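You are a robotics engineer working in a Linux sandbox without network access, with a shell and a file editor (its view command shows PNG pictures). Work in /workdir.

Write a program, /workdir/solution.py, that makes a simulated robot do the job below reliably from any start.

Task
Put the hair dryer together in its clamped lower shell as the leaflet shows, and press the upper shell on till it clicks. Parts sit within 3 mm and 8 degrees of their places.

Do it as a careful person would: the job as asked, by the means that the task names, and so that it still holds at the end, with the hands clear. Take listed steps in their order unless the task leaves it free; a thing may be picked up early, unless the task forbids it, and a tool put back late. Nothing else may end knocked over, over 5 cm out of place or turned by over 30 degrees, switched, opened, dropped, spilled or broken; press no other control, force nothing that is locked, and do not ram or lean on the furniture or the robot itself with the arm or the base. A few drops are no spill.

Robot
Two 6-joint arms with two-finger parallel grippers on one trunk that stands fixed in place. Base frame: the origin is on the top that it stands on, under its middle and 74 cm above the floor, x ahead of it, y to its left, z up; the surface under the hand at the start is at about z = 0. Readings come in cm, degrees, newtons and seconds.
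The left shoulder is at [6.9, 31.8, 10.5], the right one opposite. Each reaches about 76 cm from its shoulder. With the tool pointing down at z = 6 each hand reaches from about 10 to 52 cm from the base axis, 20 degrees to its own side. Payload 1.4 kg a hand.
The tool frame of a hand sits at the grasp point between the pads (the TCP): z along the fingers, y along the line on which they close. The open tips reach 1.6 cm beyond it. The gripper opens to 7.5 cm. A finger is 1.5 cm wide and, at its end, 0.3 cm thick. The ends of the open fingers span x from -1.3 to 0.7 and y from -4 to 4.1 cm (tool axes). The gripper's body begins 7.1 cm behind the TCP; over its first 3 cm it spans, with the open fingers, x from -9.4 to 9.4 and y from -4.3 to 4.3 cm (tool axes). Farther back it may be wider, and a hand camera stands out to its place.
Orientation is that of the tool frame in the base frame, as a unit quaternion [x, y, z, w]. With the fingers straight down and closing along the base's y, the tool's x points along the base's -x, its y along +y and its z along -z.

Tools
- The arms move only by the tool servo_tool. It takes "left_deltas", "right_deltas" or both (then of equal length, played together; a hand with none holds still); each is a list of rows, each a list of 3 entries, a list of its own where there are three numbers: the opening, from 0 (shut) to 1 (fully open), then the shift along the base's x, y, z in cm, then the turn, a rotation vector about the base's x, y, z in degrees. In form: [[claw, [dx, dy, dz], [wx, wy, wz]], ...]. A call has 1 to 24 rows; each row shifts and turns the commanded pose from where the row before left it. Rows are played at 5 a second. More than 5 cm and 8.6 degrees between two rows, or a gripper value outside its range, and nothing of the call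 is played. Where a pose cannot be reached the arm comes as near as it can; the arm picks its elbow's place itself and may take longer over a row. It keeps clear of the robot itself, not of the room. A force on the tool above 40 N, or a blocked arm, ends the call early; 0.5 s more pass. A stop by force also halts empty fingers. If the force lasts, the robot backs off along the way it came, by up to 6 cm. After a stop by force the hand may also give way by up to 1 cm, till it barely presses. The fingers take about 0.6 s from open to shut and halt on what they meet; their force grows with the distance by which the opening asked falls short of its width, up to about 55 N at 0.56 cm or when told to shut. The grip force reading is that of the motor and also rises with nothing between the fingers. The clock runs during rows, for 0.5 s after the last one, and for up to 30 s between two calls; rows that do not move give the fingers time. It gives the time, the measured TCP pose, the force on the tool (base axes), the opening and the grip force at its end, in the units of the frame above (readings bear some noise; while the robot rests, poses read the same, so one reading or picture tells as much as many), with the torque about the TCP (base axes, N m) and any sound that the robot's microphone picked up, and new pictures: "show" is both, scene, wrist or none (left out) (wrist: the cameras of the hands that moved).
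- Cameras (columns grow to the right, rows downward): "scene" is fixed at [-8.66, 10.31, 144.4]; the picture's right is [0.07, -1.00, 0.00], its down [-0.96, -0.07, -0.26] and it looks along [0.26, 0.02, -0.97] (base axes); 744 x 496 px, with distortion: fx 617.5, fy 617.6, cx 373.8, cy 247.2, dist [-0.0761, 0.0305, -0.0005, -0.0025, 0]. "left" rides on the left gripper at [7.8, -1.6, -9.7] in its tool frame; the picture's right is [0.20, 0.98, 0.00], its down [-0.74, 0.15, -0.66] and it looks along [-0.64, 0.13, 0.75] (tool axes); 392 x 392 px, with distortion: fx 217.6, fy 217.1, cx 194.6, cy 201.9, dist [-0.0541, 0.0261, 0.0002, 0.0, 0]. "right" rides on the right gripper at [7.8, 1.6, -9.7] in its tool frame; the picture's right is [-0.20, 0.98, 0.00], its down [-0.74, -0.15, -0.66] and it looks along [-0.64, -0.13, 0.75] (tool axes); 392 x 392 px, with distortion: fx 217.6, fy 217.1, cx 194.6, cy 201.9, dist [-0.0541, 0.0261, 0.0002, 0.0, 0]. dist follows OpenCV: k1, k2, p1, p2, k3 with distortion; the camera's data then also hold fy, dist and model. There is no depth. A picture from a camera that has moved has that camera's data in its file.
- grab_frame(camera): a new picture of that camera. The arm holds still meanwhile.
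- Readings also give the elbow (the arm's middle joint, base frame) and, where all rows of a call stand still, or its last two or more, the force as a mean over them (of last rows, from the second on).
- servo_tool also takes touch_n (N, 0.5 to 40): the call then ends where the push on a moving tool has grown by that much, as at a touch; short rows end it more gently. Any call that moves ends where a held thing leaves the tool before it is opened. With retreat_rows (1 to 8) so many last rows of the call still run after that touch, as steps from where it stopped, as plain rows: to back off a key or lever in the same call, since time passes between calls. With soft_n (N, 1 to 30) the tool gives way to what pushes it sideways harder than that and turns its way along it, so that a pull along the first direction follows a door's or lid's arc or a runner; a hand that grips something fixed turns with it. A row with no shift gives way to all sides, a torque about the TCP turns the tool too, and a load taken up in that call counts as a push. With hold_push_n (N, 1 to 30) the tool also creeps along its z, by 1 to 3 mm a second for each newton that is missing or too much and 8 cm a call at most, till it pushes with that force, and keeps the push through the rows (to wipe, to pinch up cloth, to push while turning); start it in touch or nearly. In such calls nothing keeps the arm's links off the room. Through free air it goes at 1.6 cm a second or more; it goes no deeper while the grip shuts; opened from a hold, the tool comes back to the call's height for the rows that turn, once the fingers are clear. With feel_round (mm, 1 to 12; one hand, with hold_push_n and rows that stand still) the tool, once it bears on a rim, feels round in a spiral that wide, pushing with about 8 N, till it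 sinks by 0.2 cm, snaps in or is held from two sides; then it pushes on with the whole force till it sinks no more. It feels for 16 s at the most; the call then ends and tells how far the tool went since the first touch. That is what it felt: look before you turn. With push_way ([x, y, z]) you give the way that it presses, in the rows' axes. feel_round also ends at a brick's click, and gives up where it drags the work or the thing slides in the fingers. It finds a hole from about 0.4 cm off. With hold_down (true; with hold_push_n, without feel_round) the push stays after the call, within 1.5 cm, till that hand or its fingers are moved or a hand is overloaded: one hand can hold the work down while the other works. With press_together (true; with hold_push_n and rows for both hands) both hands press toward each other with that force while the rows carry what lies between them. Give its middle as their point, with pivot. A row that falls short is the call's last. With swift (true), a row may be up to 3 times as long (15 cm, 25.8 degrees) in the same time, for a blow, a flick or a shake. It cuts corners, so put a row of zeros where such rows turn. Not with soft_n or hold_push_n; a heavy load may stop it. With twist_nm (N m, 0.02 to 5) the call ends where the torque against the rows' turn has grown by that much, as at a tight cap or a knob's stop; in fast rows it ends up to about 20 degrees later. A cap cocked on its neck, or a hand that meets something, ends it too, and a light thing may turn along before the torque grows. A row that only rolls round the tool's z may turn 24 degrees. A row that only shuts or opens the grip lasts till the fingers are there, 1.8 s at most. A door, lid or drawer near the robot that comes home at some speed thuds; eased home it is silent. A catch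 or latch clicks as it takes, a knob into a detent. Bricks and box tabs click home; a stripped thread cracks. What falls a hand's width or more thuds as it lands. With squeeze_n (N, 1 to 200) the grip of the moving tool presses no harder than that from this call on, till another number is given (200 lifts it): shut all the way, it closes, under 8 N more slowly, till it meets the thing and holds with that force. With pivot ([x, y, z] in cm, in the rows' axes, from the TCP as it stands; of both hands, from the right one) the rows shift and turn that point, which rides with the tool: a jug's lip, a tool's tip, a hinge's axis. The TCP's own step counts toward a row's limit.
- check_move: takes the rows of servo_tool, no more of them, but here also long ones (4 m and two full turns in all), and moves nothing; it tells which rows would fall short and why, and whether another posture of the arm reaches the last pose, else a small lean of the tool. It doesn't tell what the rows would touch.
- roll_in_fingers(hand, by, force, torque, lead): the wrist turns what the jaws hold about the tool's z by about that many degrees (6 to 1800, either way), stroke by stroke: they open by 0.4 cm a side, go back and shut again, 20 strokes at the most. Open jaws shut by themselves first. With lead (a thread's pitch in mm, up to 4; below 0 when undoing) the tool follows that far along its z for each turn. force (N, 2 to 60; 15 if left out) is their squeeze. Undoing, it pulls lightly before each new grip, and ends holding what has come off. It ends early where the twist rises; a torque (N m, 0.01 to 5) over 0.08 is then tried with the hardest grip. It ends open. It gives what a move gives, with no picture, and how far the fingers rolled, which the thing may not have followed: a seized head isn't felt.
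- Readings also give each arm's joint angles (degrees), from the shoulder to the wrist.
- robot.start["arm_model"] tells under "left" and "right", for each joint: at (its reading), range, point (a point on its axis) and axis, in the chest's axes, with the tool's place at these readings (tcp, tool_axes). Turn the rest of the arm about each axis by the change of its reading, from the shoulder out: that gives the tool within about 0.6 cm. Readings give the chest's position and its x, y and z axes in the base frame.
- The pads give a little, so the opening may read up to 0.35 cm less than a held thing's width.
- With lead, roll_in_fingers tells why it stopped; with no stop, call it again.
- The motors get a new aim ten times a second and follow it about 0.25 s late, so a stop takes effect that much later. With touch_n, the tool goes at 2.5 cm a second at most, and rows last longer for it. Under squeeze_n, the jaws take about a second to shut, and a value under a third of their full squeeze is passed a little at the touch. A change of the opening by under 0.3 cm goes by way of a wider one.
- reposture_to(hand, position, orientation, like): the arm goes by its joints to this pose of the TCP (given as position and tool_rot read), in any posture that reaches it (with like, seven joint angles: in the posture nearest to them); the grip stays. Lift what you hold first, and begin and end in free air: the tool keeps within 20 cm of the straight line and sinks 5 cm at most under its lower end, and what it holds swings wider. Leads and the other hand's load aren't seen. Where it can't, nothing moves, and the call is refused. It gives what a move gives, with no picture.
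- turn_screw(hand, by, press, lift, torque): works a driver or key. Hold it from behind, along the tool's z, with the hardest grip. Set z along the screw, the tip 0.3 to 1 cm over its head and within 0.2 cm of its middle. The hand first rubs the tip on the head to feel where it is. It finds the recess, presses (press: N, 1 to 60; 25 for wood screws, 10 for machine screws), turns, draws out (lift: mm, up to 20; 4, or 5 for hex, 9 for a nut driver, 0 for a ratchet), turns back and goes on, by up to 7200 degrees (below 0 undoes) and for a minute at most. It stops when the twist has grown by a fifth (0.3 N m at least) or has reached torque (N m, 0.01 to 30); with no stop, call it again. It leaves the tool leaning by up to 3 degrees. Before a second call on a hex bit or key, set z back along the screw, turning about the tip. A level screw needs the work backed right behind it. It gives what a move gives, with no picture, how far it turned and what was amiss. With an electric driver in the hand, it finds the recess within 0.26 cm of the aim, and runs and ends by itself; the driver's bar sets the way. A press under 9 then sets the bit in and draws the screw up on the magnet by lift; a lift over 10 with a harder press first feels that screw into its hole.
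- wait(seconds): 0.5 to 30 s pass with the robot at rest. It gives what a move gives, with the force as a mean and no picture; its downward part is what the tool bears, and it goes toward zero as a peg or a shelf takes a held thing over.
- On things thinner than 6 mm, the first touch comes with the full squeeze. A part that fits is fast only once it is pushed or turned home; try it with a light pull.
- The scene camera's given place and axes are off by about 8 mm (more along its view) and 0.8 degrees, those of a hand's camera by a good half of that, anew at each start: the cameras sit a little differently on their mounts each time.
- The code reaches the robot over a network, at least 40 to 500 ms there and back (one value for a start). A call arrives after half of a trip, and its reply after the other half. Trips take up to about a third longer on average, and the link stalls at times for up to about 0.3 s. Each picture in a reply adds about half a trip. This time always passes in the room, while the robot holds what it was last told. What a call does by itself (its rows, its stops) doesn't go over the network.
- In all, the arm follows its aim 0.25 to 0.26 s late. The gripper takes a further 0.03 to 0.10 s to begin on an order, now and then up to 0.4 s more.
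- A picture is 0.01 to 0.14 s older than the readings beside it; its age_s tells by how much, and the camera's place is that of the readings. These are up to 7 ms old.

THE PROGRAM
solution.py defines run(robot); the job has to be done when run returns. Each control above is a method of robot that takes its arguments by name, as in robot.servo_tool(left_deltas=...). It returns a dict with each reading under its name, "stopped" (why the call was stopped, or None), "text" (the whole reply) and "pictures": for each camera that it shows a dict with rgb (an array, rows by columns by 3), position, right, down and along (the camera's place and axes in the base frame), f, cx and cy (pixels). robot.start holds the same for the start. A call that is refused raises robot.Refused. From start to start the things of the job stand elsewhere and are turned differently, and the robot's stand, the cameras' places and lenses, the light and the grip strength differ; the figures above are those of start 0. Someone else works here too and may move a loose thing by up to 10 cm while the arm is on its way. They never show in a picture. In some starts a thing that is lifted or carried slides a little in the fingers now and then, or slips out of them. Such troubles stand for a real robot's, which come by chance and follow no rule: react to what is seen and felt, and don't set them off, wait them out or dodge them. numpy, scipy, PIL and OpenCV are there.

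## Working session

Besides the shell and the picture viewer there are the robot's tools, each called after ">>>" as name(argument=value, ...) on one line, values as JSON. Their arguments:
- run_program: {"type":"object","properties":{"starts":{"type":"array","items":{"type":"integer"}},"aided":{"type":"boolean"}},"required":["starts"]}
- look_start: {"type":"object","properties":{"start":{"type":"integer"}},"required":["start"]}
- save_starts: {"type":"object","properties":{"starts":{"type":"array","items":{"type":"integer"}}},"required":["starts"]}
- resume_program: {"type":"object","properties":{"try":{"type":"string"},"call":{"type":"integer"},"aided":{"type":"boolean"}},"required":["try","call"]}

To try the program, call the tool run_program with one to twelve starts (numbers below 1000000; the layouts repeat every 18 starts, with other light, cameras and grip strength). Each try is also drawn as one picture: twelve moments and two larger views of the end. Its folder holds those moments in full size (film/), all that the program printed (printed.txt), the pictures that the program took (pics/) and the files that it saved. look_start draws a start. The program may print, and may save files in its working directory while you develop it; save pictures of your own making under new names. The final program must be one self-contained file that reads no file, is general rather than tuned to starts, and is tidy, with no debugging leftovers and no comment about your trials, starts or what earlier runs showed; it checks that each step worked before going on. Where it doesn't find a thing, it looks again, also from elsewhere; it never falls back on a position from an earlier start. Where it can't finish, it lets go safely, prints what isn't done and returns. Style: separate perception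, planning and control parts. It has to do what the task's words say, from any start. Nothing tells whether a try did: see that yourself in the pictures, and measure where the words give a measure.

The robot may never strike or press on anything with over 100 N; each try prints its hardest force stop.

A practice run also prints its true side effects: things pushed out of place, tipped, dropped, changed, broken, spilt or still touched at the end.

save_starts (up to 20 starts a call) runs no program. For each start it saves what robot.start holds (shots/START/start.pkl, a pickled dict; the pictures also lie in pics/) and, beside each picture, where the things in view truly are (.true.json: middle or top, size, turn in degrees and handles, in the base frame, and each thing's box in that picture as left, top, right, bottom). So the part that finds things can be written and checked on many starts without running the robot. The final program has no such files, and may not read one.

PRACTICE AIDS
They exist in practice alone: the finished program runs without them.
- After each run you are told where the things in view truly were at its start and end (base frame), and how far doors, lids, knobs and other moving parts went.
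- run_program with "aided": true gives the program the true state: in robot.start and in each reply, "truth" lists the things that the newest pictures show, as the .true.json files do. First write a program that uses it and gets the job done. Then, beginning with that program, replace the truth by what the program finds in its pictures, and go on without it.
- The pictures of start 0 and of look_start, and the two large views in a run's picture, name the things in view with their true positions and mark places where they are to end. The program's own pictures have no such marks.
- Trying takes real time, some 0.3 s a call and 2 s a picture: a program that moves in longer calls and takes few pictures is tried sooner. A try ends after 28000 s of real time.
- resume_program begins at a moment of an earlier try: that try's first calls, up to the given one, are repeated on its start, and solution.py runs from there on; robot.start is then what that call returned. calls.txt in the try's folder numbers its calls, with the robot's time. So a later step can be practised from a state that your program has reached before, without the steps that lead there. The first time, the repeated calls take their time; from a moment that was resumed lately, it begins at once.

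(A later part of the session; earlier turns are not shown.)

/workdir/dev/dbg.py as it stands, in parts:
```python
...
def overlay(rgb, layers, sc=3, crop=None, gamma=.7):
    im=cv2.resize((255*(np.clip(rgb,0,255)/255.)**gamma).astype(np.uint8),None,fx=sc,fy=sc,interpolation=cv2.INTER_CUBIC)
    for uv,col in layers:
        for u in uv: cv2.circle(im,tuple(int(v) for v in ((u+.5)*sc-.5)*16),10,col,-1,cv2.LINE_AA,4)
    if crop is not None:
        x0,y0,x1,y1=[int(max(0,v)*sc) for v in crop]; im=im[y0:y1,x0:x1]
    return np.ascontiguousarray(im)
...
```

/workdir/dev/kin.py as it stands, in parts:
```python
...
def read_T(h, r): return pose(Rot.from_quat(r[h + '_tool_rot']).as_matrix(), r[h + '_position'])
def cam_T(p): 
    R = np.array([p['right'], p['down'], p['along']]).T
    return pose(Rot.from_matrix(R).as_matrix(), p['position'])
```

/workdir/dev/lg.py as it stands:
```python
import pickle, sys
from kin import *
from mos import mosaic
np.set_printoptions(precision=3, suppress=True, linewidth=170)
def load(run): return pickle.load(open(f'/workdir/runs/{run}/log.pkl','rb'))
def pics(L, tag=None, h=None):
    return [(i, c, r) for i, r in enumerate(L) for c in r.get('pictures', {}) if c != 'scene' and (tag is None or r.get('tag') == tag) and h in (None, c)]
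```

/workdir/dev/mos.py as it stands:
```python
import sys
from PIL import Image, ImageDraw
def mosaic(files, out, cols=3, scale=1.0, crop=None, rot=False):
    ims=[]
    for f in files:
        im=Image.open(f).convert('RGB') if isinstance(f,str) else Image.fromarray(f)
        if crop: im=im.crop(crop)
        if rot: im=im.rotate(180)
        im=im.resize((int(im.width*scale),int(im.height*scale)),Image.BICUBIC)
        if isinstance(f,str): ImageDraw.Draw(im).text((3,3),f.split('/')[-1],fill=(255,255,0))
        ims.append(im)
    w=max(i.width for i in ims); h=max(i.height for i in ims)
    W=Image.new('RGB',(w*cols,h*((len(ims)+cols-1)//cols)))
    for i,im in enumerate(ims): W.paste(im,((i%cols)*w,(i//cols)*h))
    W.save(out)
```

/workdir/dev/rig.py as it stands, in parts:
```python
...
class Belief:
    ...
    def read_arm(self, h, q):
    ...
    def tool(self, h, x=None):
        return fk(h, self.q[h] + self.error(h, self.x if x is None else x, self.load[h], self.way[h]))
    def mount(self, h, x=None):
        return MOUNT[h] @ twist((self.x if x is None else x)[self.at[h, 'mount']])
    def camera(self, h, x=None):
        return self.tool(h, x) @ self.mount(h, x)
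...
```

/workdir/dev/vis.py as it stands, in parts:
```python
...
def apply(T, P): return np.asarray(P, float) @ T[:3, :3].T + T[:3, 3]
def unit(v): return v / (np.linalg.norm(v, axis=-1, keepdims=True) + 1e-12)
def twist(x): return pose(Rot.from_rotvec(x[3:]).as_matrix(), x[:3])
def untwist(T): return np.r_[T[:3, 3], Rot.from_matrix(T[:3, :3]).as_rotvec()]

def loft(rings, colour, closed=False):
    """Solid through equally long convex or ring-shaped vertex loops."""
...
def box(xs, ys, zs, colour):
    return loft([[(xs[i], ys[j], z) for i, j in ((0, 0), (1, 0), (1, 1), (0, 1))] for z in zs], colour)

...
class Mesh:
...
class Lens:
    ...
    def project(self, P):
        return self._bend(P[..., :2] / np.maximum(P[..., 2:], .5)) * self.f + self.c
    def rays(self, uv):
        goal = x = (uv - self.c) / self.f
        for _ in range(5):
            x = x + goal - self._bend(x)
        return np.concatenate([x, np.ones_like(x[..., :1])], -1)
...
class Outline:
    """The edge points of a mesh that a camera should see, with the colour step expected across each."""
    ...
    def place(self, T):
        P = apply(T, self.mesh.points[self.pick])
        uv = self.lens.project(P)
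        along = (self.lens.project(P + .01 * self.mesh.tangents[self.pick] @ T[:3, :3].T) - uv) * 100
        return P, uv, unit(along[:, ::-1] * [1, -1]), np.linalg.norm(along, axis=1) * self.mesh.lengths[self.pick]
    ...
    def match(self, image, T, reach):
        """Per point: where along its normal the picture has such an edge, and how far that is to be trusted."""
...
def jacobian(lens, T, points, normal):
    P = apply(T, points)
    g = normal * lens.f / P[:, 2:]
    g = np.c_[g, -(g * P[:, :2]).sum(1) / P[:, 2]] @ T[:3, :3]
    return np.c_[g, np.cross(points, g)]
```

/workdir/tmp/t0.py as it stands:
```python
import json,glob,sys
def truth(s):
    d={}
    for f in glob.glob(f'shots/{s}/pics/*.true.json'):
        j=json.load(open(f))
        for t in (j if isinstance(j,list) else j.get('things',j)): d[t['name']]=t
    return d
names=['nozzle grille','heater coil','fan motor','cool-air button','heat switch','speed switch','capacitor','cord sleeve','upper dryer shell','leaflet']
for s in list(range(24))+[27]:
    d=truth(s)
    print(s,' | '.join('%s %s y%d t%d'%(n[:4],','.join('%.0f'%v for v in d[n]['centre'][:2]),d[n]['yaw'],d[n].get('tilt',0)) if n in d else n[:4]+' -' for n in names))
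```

View /workdir/tmp/a.png

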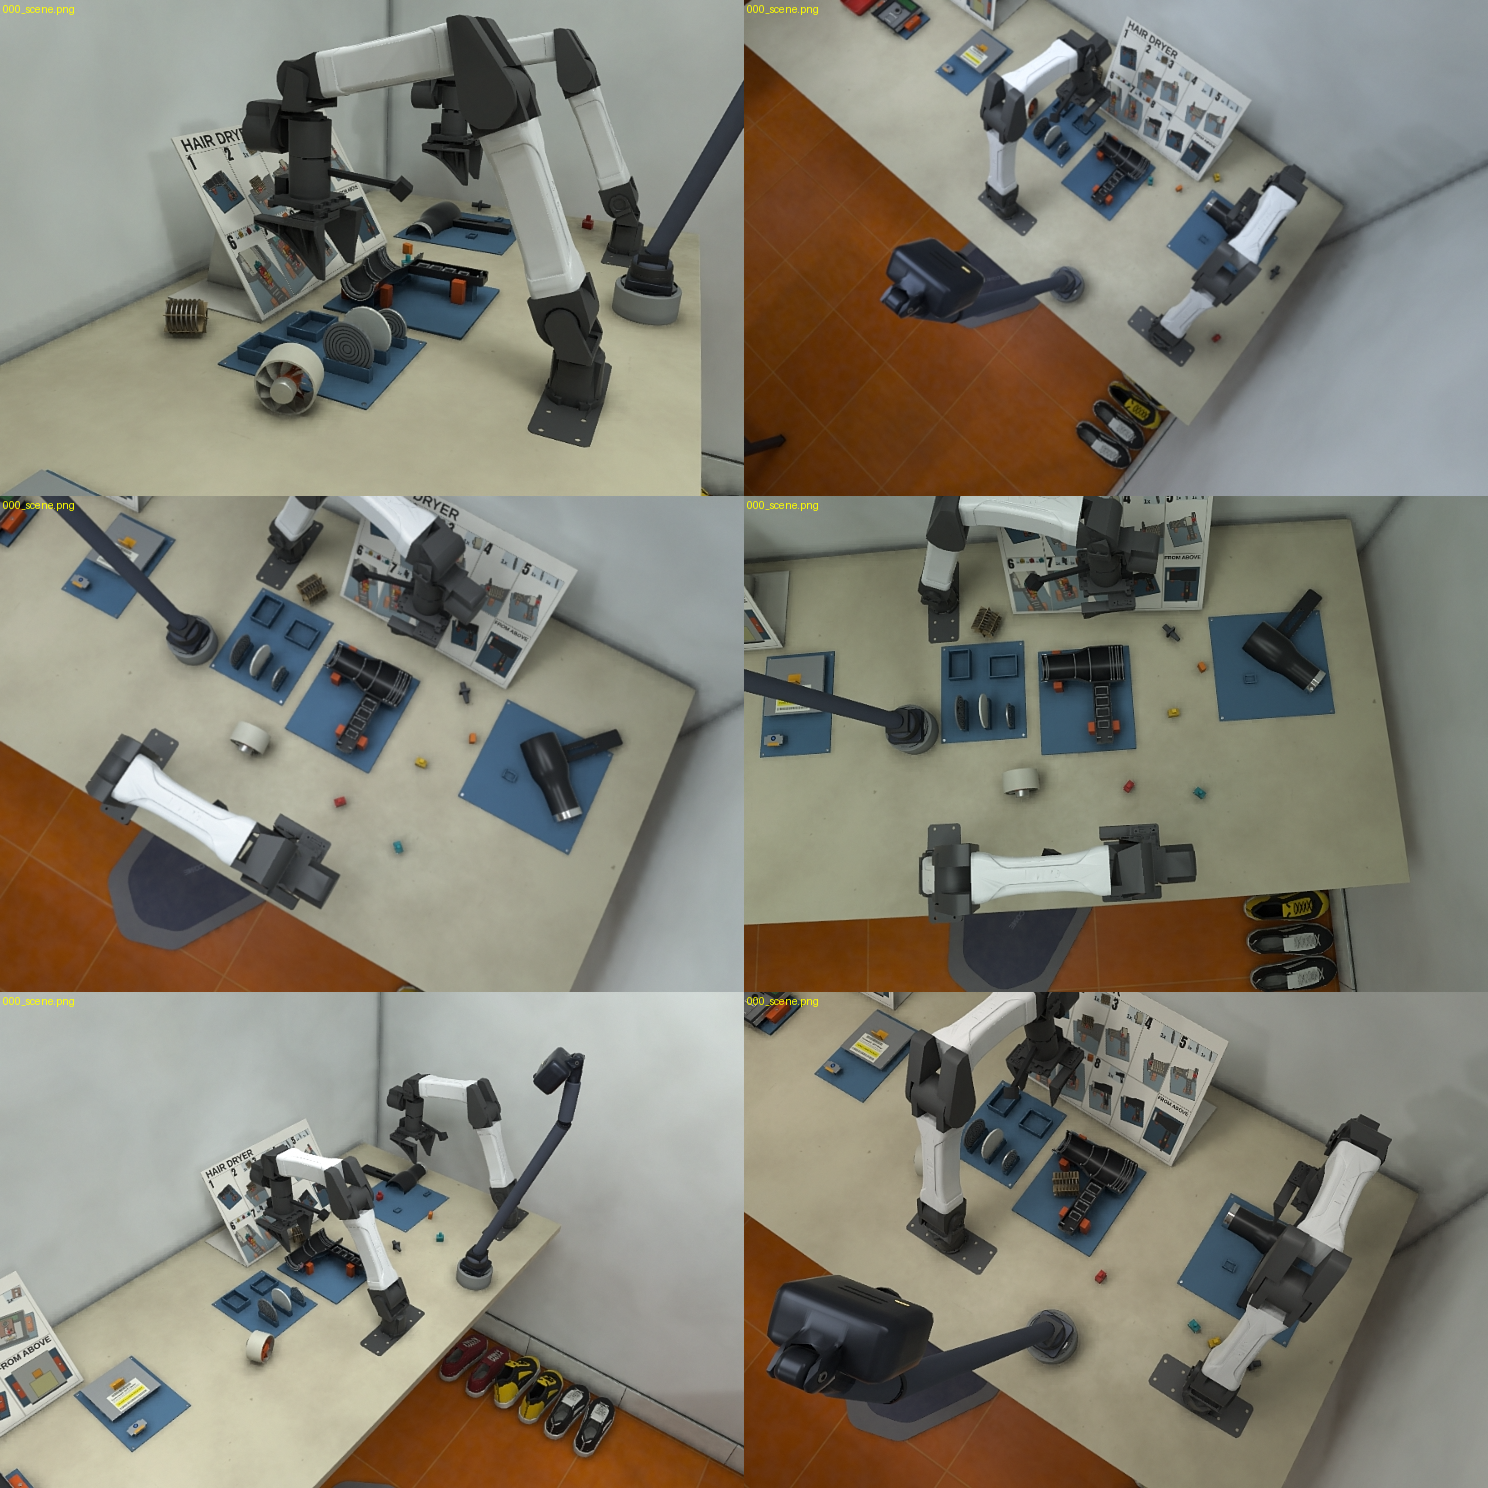

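```bash
cd /workdir
rm -f tmp/a.png tmp/b.png && python -c "
import sys; sys.path.insert(0,'dev')
from lg import *
import numpy as np
g=lambda a:(255*(a/255.)**.6).astype(np.uint8)
L=load('005_start2'); 
ims=[g(r['pictures'][c]['rgb']) for i,c,r in pics(L,'grip','left')]
print([r['left_opening'] for i,c,r in pics(L,'grip','left')])
mosaic(ims,'tmp/a.png',cols=2,scale=2)
ims=[g(r['pictures'][c]['rgb']) for i,c,r in pics(L,'other')]
L=load('005_start3'); 
ims+=[g(r['pictures'][c]['rgb']) for i,c,r in pics(L,'other')]
mosaic(ims,'tmp/b.png',cols=4,scale=1.1,rot=True)
"
```

```text
[7.48, 5.02, 2.5, 0.03]
```

View /workdir/tmp/a.png

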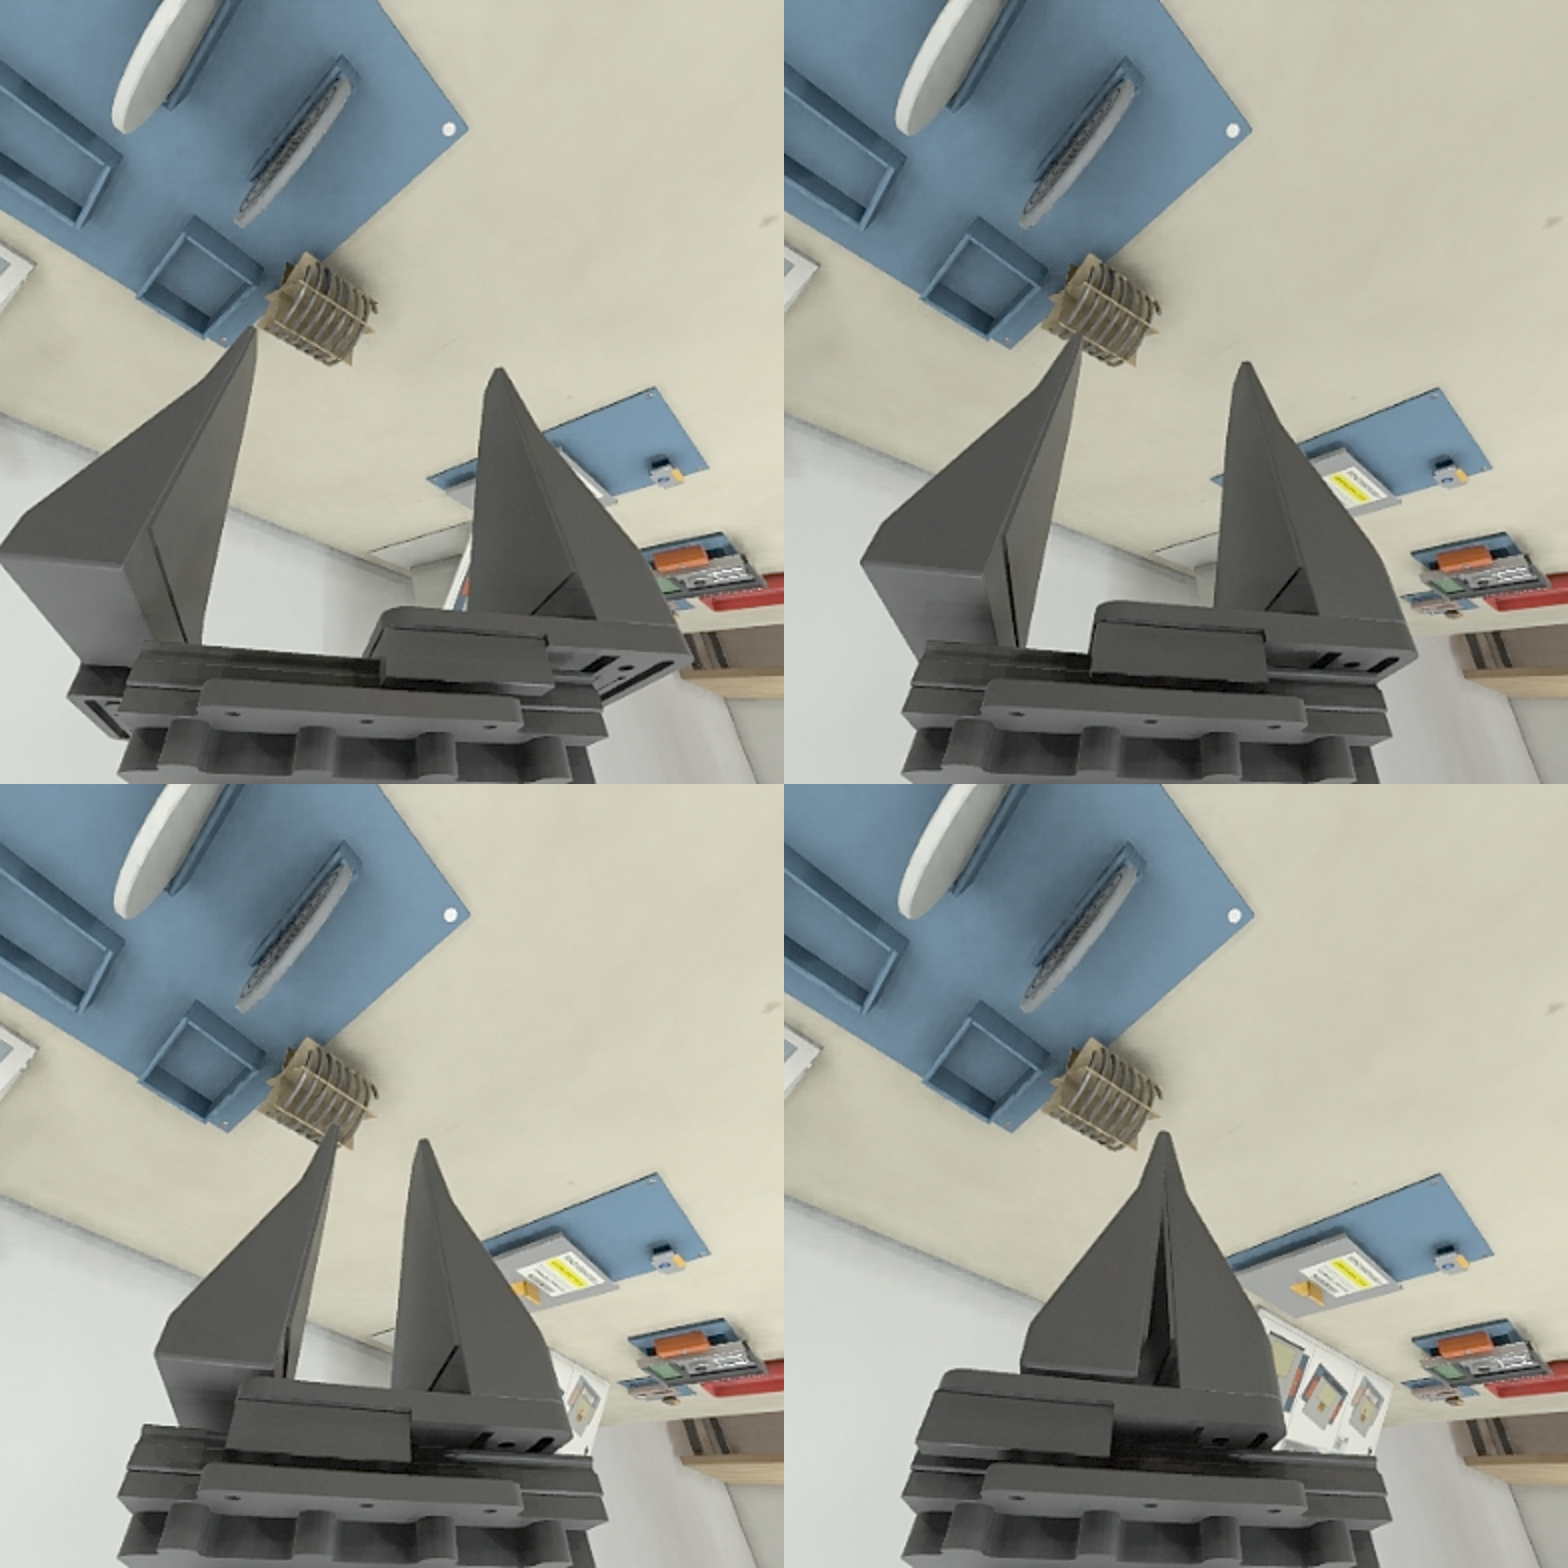

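View /workdir/tmp/b.png

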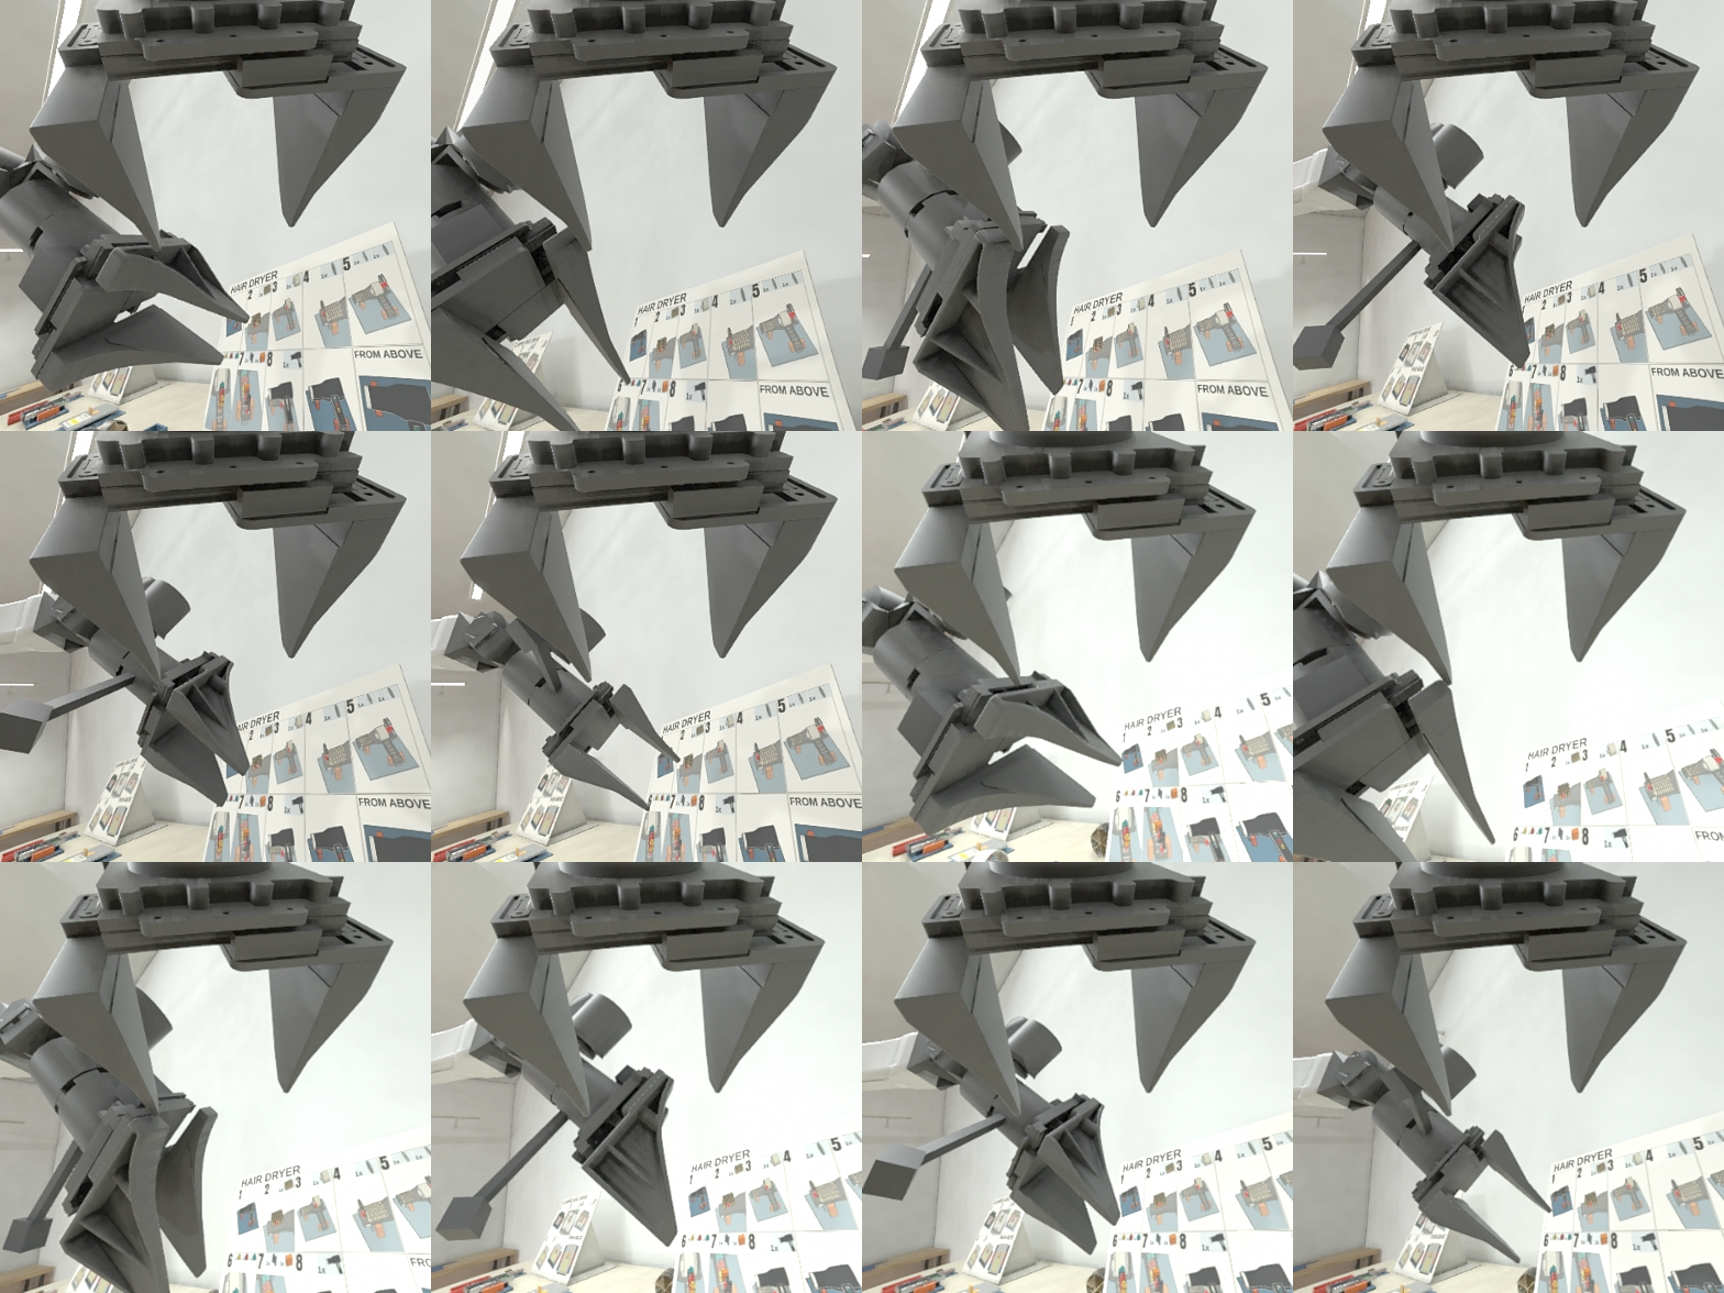

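```bash
cd /workdir && cat > tmp/g1.py <<'E'
import sys; sys.path.insert(0,'dev')
from dbg import *
from rig import *
L=load('005_start2'); B=pickle.load(open('tmp/B_005_start2.pkl','rb'))
ps=pics(L,'grip','left'); lens=Lens(ps[0][2]['pictures']['left']); M=B.mount('left'); print(M, B.x[B.at['left','mount']])
op=[r['left_opening'] for i,c,r in ps]; off=[(0,0),(784,0),(0,784),(784,784)]
pts={'Ltip':(-1,[(252,327),(1080,333),(335,1125),(1161,1132)]),'Lknee':(-1,[(205,380),(1040,388),(302,1180),(1141,1185)]),
'Lup':(-1,[(22,518),(880,525),(170,1320),(1028,1328)]),'Lcorner':(-1,[(0,555),(862,562),(157,1355),(1021,1362)]),'Linner':(-1,[(122,568),(985,574),(274,1365),(1140,1372)]),
'Lnotch':(-1,[(150,527),(1003,535),(288,1325),None]),'Rtip':(1,[(500,368),(1246,362),(423,1139),(1166,1132)]),'Rknee':(1,[(545,436),(1282,427),(453,1203),(1187,1194)]),
'Rnotch':(1,[(577,572),(1299,567),(456,1346),None]),'Rbase':(1,[(678,626),(1405,620),(560,1403),(1272,1395)]),'Rbase_in':(1,[(596,620),(1316,615),(468,1396),(1180,1388)]),
'Rblock':(1,[(693,658),(1418,657),(569,1438),(1285,1436)]),'Rblock2':(1,[(385,607),(1097,603),(240,1378),(940,1374)]),'Lfoot':(-1,[(80,664),(915,660),(180,1425),None])}
for k,(s,uvs) in pts.items():
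    A=np.zeros((3,3)); b=np.zeros(3); rays=[]
    for uv,o,w in zip(uvs,off,op):
        if uv is None: continue
        d=unit(M[:3,:3]@lens.rays((np.array(uv)-o+.5)/2-.5)); p=M[:3,3]-[0,s*w/2,0]; Q=np.eye(3)-np.outer(d,d); A+=Q; b+=Q@p; rays.append((Q,p))
    X=np.linalg.solve(A,b); print(k,X.round(2),[np.linalg.norm(Q@(X-p)).round(2) for Q,p in rays])
for r in (L[0],load('004_start10')[0],load('005_start3')[0]):
    for h in BASE: print(h,untwist(inv(MOUNT[h])@inv(read_T(h,r))@cam_T(r['pictures'][h])).round(3), {k:v for k,v in r['pictures'][h].items() if k in('f','fy','cx','cy','dist')})
E
python tmp/g1.py
```

```text
[[  0.207  -0.731  -0.65    7.985]
 [  0.978   0.153   0.139  -1.388]
 [ -0.002  -0.665   0.747 -10.311]
 [  0.      0.      0.      1.   ]] [ 0.259  0.394 -0.622 -0.011  0.003 -0.002]
Ltip [ 0.54 -0.19  0.74] [np.float64(0.02), np.float64(0.05), np.float64(0.04), np.float64(0.01)]
Lknee [ 0.64 -0.72 -2.03] [np.float64(0.02), np.float64(0.03), np.float64(0.1), np.float64(0.07)]
Lup [ 0.6  -2.49 -6.21] [np.float64(0.02), np.float64(0.03), np.float64(0.03), np.float64(0.02)]
Lcorner [ 0.53 -2.48 -6.84] [np.float64(0.03), np.float64(0.02), np.float64(0.04), np.float64(0.04)]
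Linner [ 0.84 -0.49 -6.96] [np.float64(0.05), np.float64(0.01), np.float64(0.08), np.float64(0.06)]
Lnotch [ 0.41 -0.49 -5.98] [np.float64(0.01), np.float64(0.01), np.float64(0.03)]
Rtip [ 0.75 -0.08  0.48] [np.float64(0.02), np.float64(0.01), np.float64(0.02), np.float64(0.01)]
Rknee [ 1.06  0.4  -2.56] [np.float64(0.06), np.float64(0.04), np.float64(0.03), np.float64(0.05)]
Rnotch [ 0.85  0.12 -6.24] [np.float64(0.03), np.float64(0.05), np.float64(0.03)]
Rbase [ 1.01  1.82 -7.21] [np.float64(0.03), np.float64(0.03), np.float64(0.06), np.float64(0.04)]
Rbase_in [ 0.8   0.24 -7.13] [np.float64(0.01), np.float64(0.03), np.float64(0.04), np.float64(0.01)]
Rblock [ 0.75  2.03 -7.7 ] [np.float64(0.06), np.float64(0.01), np.float64(0.01), np.float64(0.05)]
Rblock2 [ 0.6  -3.64 -7.14] [np.float64(0.03), np.float64(0.01), np.float64(0.05), np.float64(0.05)]
Lfoot [-5.34 -2.93 -6.4 ] [np.float64(0.3), np.float64(0.13), np.float64(0.43)]
left [ 0.04  -0.011 -0.051  0.    -0.001 -0.001] {'f': 217.6, 'cx': 194.6, 'cy': 201.9, 'fy': 217.1, 'dist': array([-0.054,  0.026,  0.   ,  0.   ,  0.   ])}
right [ 0.003  0.006 -0.002 -0.001 -0.001 -0.002] {'f': 217.6, 'cx': 194.6, 'cy': 201.9, 'fy': 217.1, 'dist': array([-0.054,  0.026,  0.   ,  0.   ,  0.   ])}
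left [-0.02  -0.03  -0.036 -0.002  0.     0.002] {'f': 217.6, 'cx': 194.6, 'cy': 201.9, 'fy': 217.1, 'dist': array([-0.054,  0.026,  0.   ,  0.   ,  0.   ])}
right [-0.021 -0.03  -0.019 -0.     0.002  0.003] {'f': 217.6, 'cx': 194.6, 'cy': 201.9, 'fy': 217.1, 'dist': array([-0.054,  0.026,  0.   ,  0.   ,  0.   ])}
left [-0.011  0.058  0.029  0.002 -0.001  0.001] {'f': 217.6, 'cx': 194.6, 'cy': 201.9, 'fy': 217.1, 'dist': array([-0.054,  0.026,  0.   ,  0.   ,  0.   ])}
right [ 0.004  0.018  0.028 -0.    -0.001 -0.001] {'f': 217.6, 'cx': 194.6, 'cy': 201.9, 'fy': 217.1, 'dist': array([-0.054,  0.026,  0.   ,  0.   ,  0.   ])}
```

```bash
cd /workdir && cat > tmp/g2.py <<'E'
import sys; sys.path.insert(0,'dev')
from dbg import *
from rig import *
ims=[]
for run in ('005_start2','005_start3'):
    L=load(run); B=pickle.load(open(f'tmp/B_{run}.pkl','rb'))
    for i,c,r in pics(L,'other'):
        for h in BASE: B.read_arm(h,ik(h,read_T(h,r)))
        T=inv(B.camera('right'))@B.tool('left'); lens=Lens(r['pictures'][c]); w=r['left_opening']/2
        P=np.array([[x,y,z] for y in (-w,w) for x,z in ((0,0),(0,1.6),(.7,-7.1),(-9.4,-7.1),(.7,0),(-1.3,0))])
        uv=lens.project(apply(T,P)); m=uv.mean(0)
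        im=overlay(r['pictures'][c]['rgb'],[],4,gamma=.6)
        for u in uv: cv2.circle(im,tuple(int(v) for v in (u+.5)*4),3,(255,0,0),-1)
        x0,y0=(np.clip(m-75,0,242)*4).astype(int); ims.append(im[y0:y0+600,x0:x0+600])
mosaic([ims[k] for k in (2,3,4,5,9,11)],'tmp/a.png',cols=3,rot=True)
E
rm -f tmp/a.png; python tmp/g2.py
```

```text
(no output)
```

View /workdir/tmp/a.png

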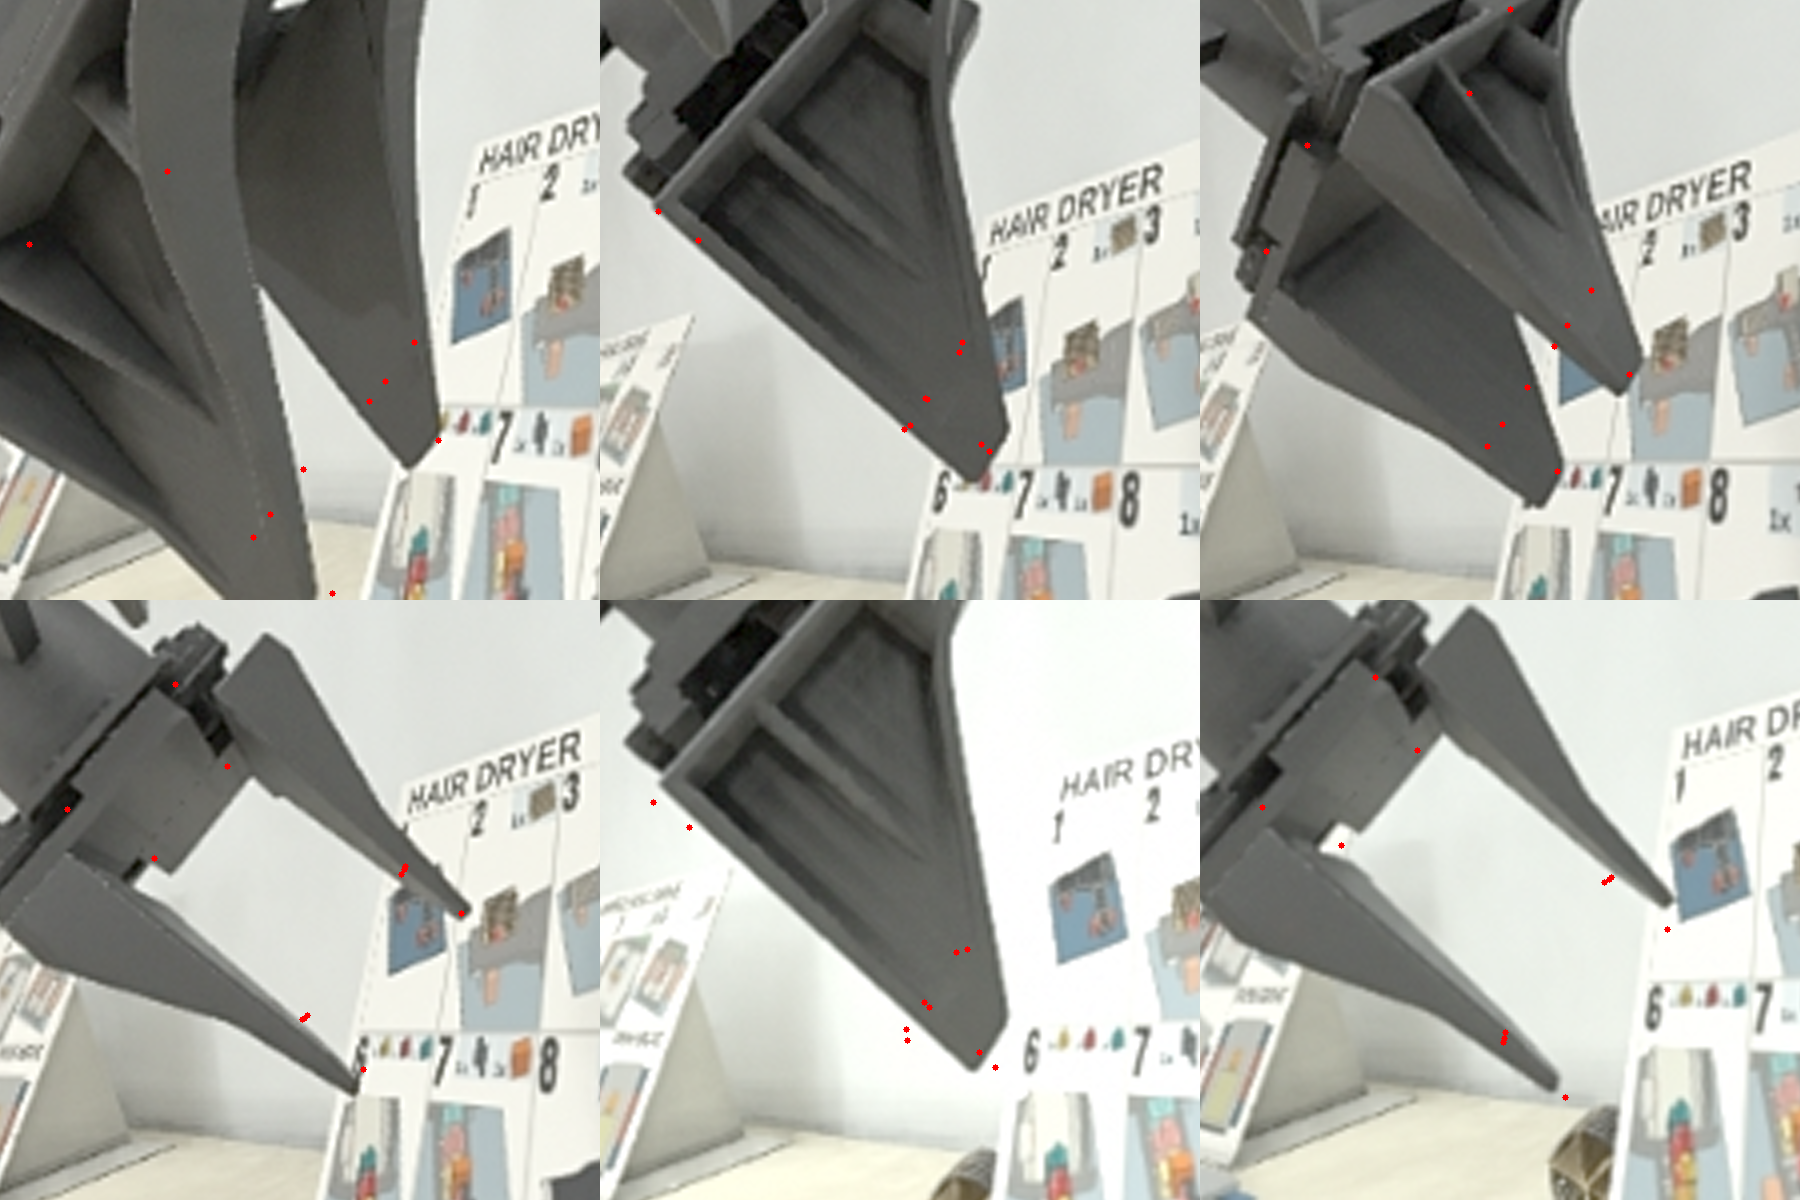

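```bash
cd /workdir && cat > tmp/g3.py <<'E'
import sys; sys.path.insert(0,'dev')
from dbg import *
from rig import *
from scipy.optimize import least_squares
DARK=(70,70,70)
P=dict(zt=1.6,xf0=.62,xb0=-.3,t0=.27,i0=0., z1=-1.4,xb1=-2.1,t1=.55,i1=.05, z2=-3.6,xb2=-3.7,t2=1.35,i2=.18, z3=-5.6,xb3=-6.3,t3=2.25,i3=.3, z4=-6.3,xb4=-8.5,t4=2.3,i4=.3,xf4=.7,
  rx=.7,rz0=-7.2,rz1=-8.0,ry=4.2, cz0=-6.4,cz1=-6.85,cy0=-3.4,cx=.7)
def grip(p,w):
    S=[]; zs=[p['zt']]+[p[f'z{k}'] for k in range(1,5)]
    for s in (-1,1):
        rings=[]
        for k,z in enumerate(zs):
            xf=p['xf0']+(p['xf4']-p['xf0'])*(z-zs[0])/(zs[-1]-zs[0]); xb,a,b=p[f'xb{k}'],s*(w/2+p[f'i{k}']),s*(w/2+p[f't{k}'])
            rings.append([(xf,a,z),(xf,b,z),(xb,b,z),(xb,a,z)])
        S.append(loft(rings,DARK))
    Bl=[box((-9.4,p['rx']),(-p['ry'],p['ry']),(-10,p['rz0']),DARK),box((-1.5,p['cx']),(w/2+p['cy0'],w/2+p['t4']),(-7.2,p['cz0']),DARK),box((-9.4,-7),(-w/2-p['t4'],-w/2-p['cy0']),(-7.2,p['cz0']),DARK)]
    return S,Bl
if __name__=='__main__':
    views=[]; poses=[]; prior=[]; names=[]
    for run in ('004_start10','005_start2','005_start3'):
        L=load(run); B=pickle.load(open(f'tmp/B_{run}.pkl','rb'))
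        for h in BASE:
            ps=pics(L,'grip',h)
            if not ps: continue
            for i,c,r in ps+[x for x in pics(L,None,h) if x[2].get('tag') not in ('grip',None)][::12]: views.append(dict(k=len(poses),w=r[h+'_opening'],im=r['pictures'][c]['rgb'].astype(np.float32),lens=Lens(r['pictures'][c]),own=True))
            poses.append(inv(MOUNT[h])); prior.append(np.array([.5,.5,.5,.01,.01,.01])); names.append((run,h,B.x[B.at[h,'mount']]))
        for i,c,r in pics(L,'other'):
            for h in BASE: B.read_arm(h,ik(h,read_T(h,r)))
            views.append(dict(k=len(poses),w=r['left_opening'],im=r['pictures'][c]['rgb'].astype(np.float32),lens=Lens(r['pictures'][c]),own=False))
            poses.append(inv(B.camera('right'))@B.tool('left')); prior.append(np.array([.7,.7,.7,.02,.02,.02])); names.append(None)
    T0=list(poses); up=np.array([0,-.5,-.85])
    free=[k for k in P if k not in ('zt','i0','rx','rz0','rz1','ry','cz0','cz1','cy0','cx','xf4')]; P0=dict(P); n=len(free)
    for reach in (14,10,7,5,3,2,2):
        for v in views:
            S,Bl=grip(P,v['w']); mesh=Mesh(S,blind=Bl); T=poses[v['k']]
            dV=np.array([(np.concatenate([s[0] for s in sum(grip({**P,k:P[k]+1e-3},v['w']),[])])-mesh.V)/1e-3 for k in free])
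            o=Outline(v['lens'],mesh,T,[],up,least=60); goal,nrm,tr=o.match(v['im'],T,reach); e=mesh.ends[o.pick]; sh=mesh.share[o.pick]
            v['m']=(mesh.points[o.pick],dV[:,e[:,0]]*(1-sh)+dV[:,e[:,1]]*sh,goal,nrm,tr); v['o']=o
        d=np.zeros(n)
        for it in range(4):
            N=n+6*len(poses); H=np.zeros((N,N)); g=np.zeros(N); H[:n,:n]=np.eye(n)/.3**2; g[:n]=-(d+[P[k]-P0[k] for k in free])/.3**2; rs=[]
            for k,T in enumerate(poses):
                i=np.arange(6)+n+6*k; H[i,i]+=1/prior[k]**2; g[i]+=untwist(inv(T)@T0[k])/prior[k]**2
            for v in views:
                X,dX,goal,nrm,tr=v['m']; X=X+np.einsum('k,kij->ij',d,dX); T=poses[v['k']]
                r=((goal-v['lens'].project(apply(T,X)))*nrm).sum(1); w=tr/(1+(r/max(.4,reach/3))**2)*(1 if v['own'] else .5)
                J=jacobian(v['lens'],T,X,nrm); J=np.c_[np.einsum('ij,kij->ik',J[:,:3],dX),J]; i=np.r_[np.arange(n),np.arange(6)+n+6*v['k']]
                H[np.ix_(i,i)]+=J.T@(J*w[:,None]); g[i]+=J.T@(w*r); rs.append(r[tr>.2])
            s=np.linalg.solve(H,g); d+=s[:n]; poses=[T@twist(s[n+6*k:n+6*k+6]) for k,T in enumerate(poses)]
        for k,x in zip(free,d): P[k]=round(float(P[k]+x),3)
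        rs=np.concatenate(rs); print(reach,len(rs),np.median(abs(rs)))
    print(P); pickle.dump(P,open('tmp/grip.pkl','wb'))
    for nm,T in zip(names,poses):
        if nm: print(nm[:2],untwist(inv(MOUNT[nm[1]])@inv(T))*[1,1,1,57,57,57],nm[2]*[1,1,1,57,57,57])
    ims=[]
    for v in [v for v in views if v['own']][0:30:6]+[v for v in views if not v['own']][2:6]:
        ims.append(overlay(v['im'],[(v['o'].place(poses[v['k']])[1],(255,0,0))],2))
    mosaic(ims,'tmp/a.png',cols=3,scale=.8)
E
rm -f tmp/a.png; python tmp/g3.py
```

```text
14 8003 0.755470131427133
10 8510 0.5553972058982369
7 8420 0.4855060075974416
5 8275 0.41114087356120876
3 8017 0.35231489442067504
2 7720 0.30390735940452795
2 7676 0.27778237323438115
{'zt': 1.6, 'xf0': 0.6, 'xb0': -0.672, 't0': 0.256, 'i0': 0.0, 'z1': -1.139, 'xb1': -3.019, 't1': 0.716, 'i1': 0.068, 'z2': -3.425, 'xb2': -5.138, 't2': 1.635, 'i2': 0.237, 'z3': -5.044, 'xb3': -7.189, 't3': 2.274, 'i3': 0.345, 'z4': -6.177, 'xb4': -9.891, 't4': 2.403, 'i4': 0.418, 'xf4': 0.7, 'rx': 0.7, 'rz0': -7.2, 'rz1': -8.0, 'ry': 4.2, 'cz0': -6.4, 'cz1': -6.85, 'cy0': -3.4, 'cx': 0.7}
('004_start10', 'left') [ 0.591 -0.057 -0.552  0.283 -0.153 -0.058] [ 0.554 -0.021 -0.794  0.006  0.029  0.076]
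('004_start10', 'right') [-0.275 -0.076  0.948 -0.056  0.342 -0.162] [0. 0. 0. 0. 0. 0.]
('005_start2', 'left') [ 0.579 -0.074 -0.117 -0.378 -0.76   0.344] [ 0.259  0.394 -0.622 -0.609  0.164 -0.121]
('005_start2', 'right') [ 0.315  0.006 -0.159  0.305  0.674  0.392] [ 0.195  0.01  -0.244  0.383  0.27   0.458]
('005_start3', 'left') [ 0.087 -0.293 -0.394  0.53  -0.56  -0.173] [-0.008 -0.124 -0.73   0.264 -0.083 -0.072]
('005_start3', 'right') [-0.04  -0.008  0.056  0.199  1.701  0.596] [ 0.167  0.225 -0.687 -0.26   0.398  0.228]
```

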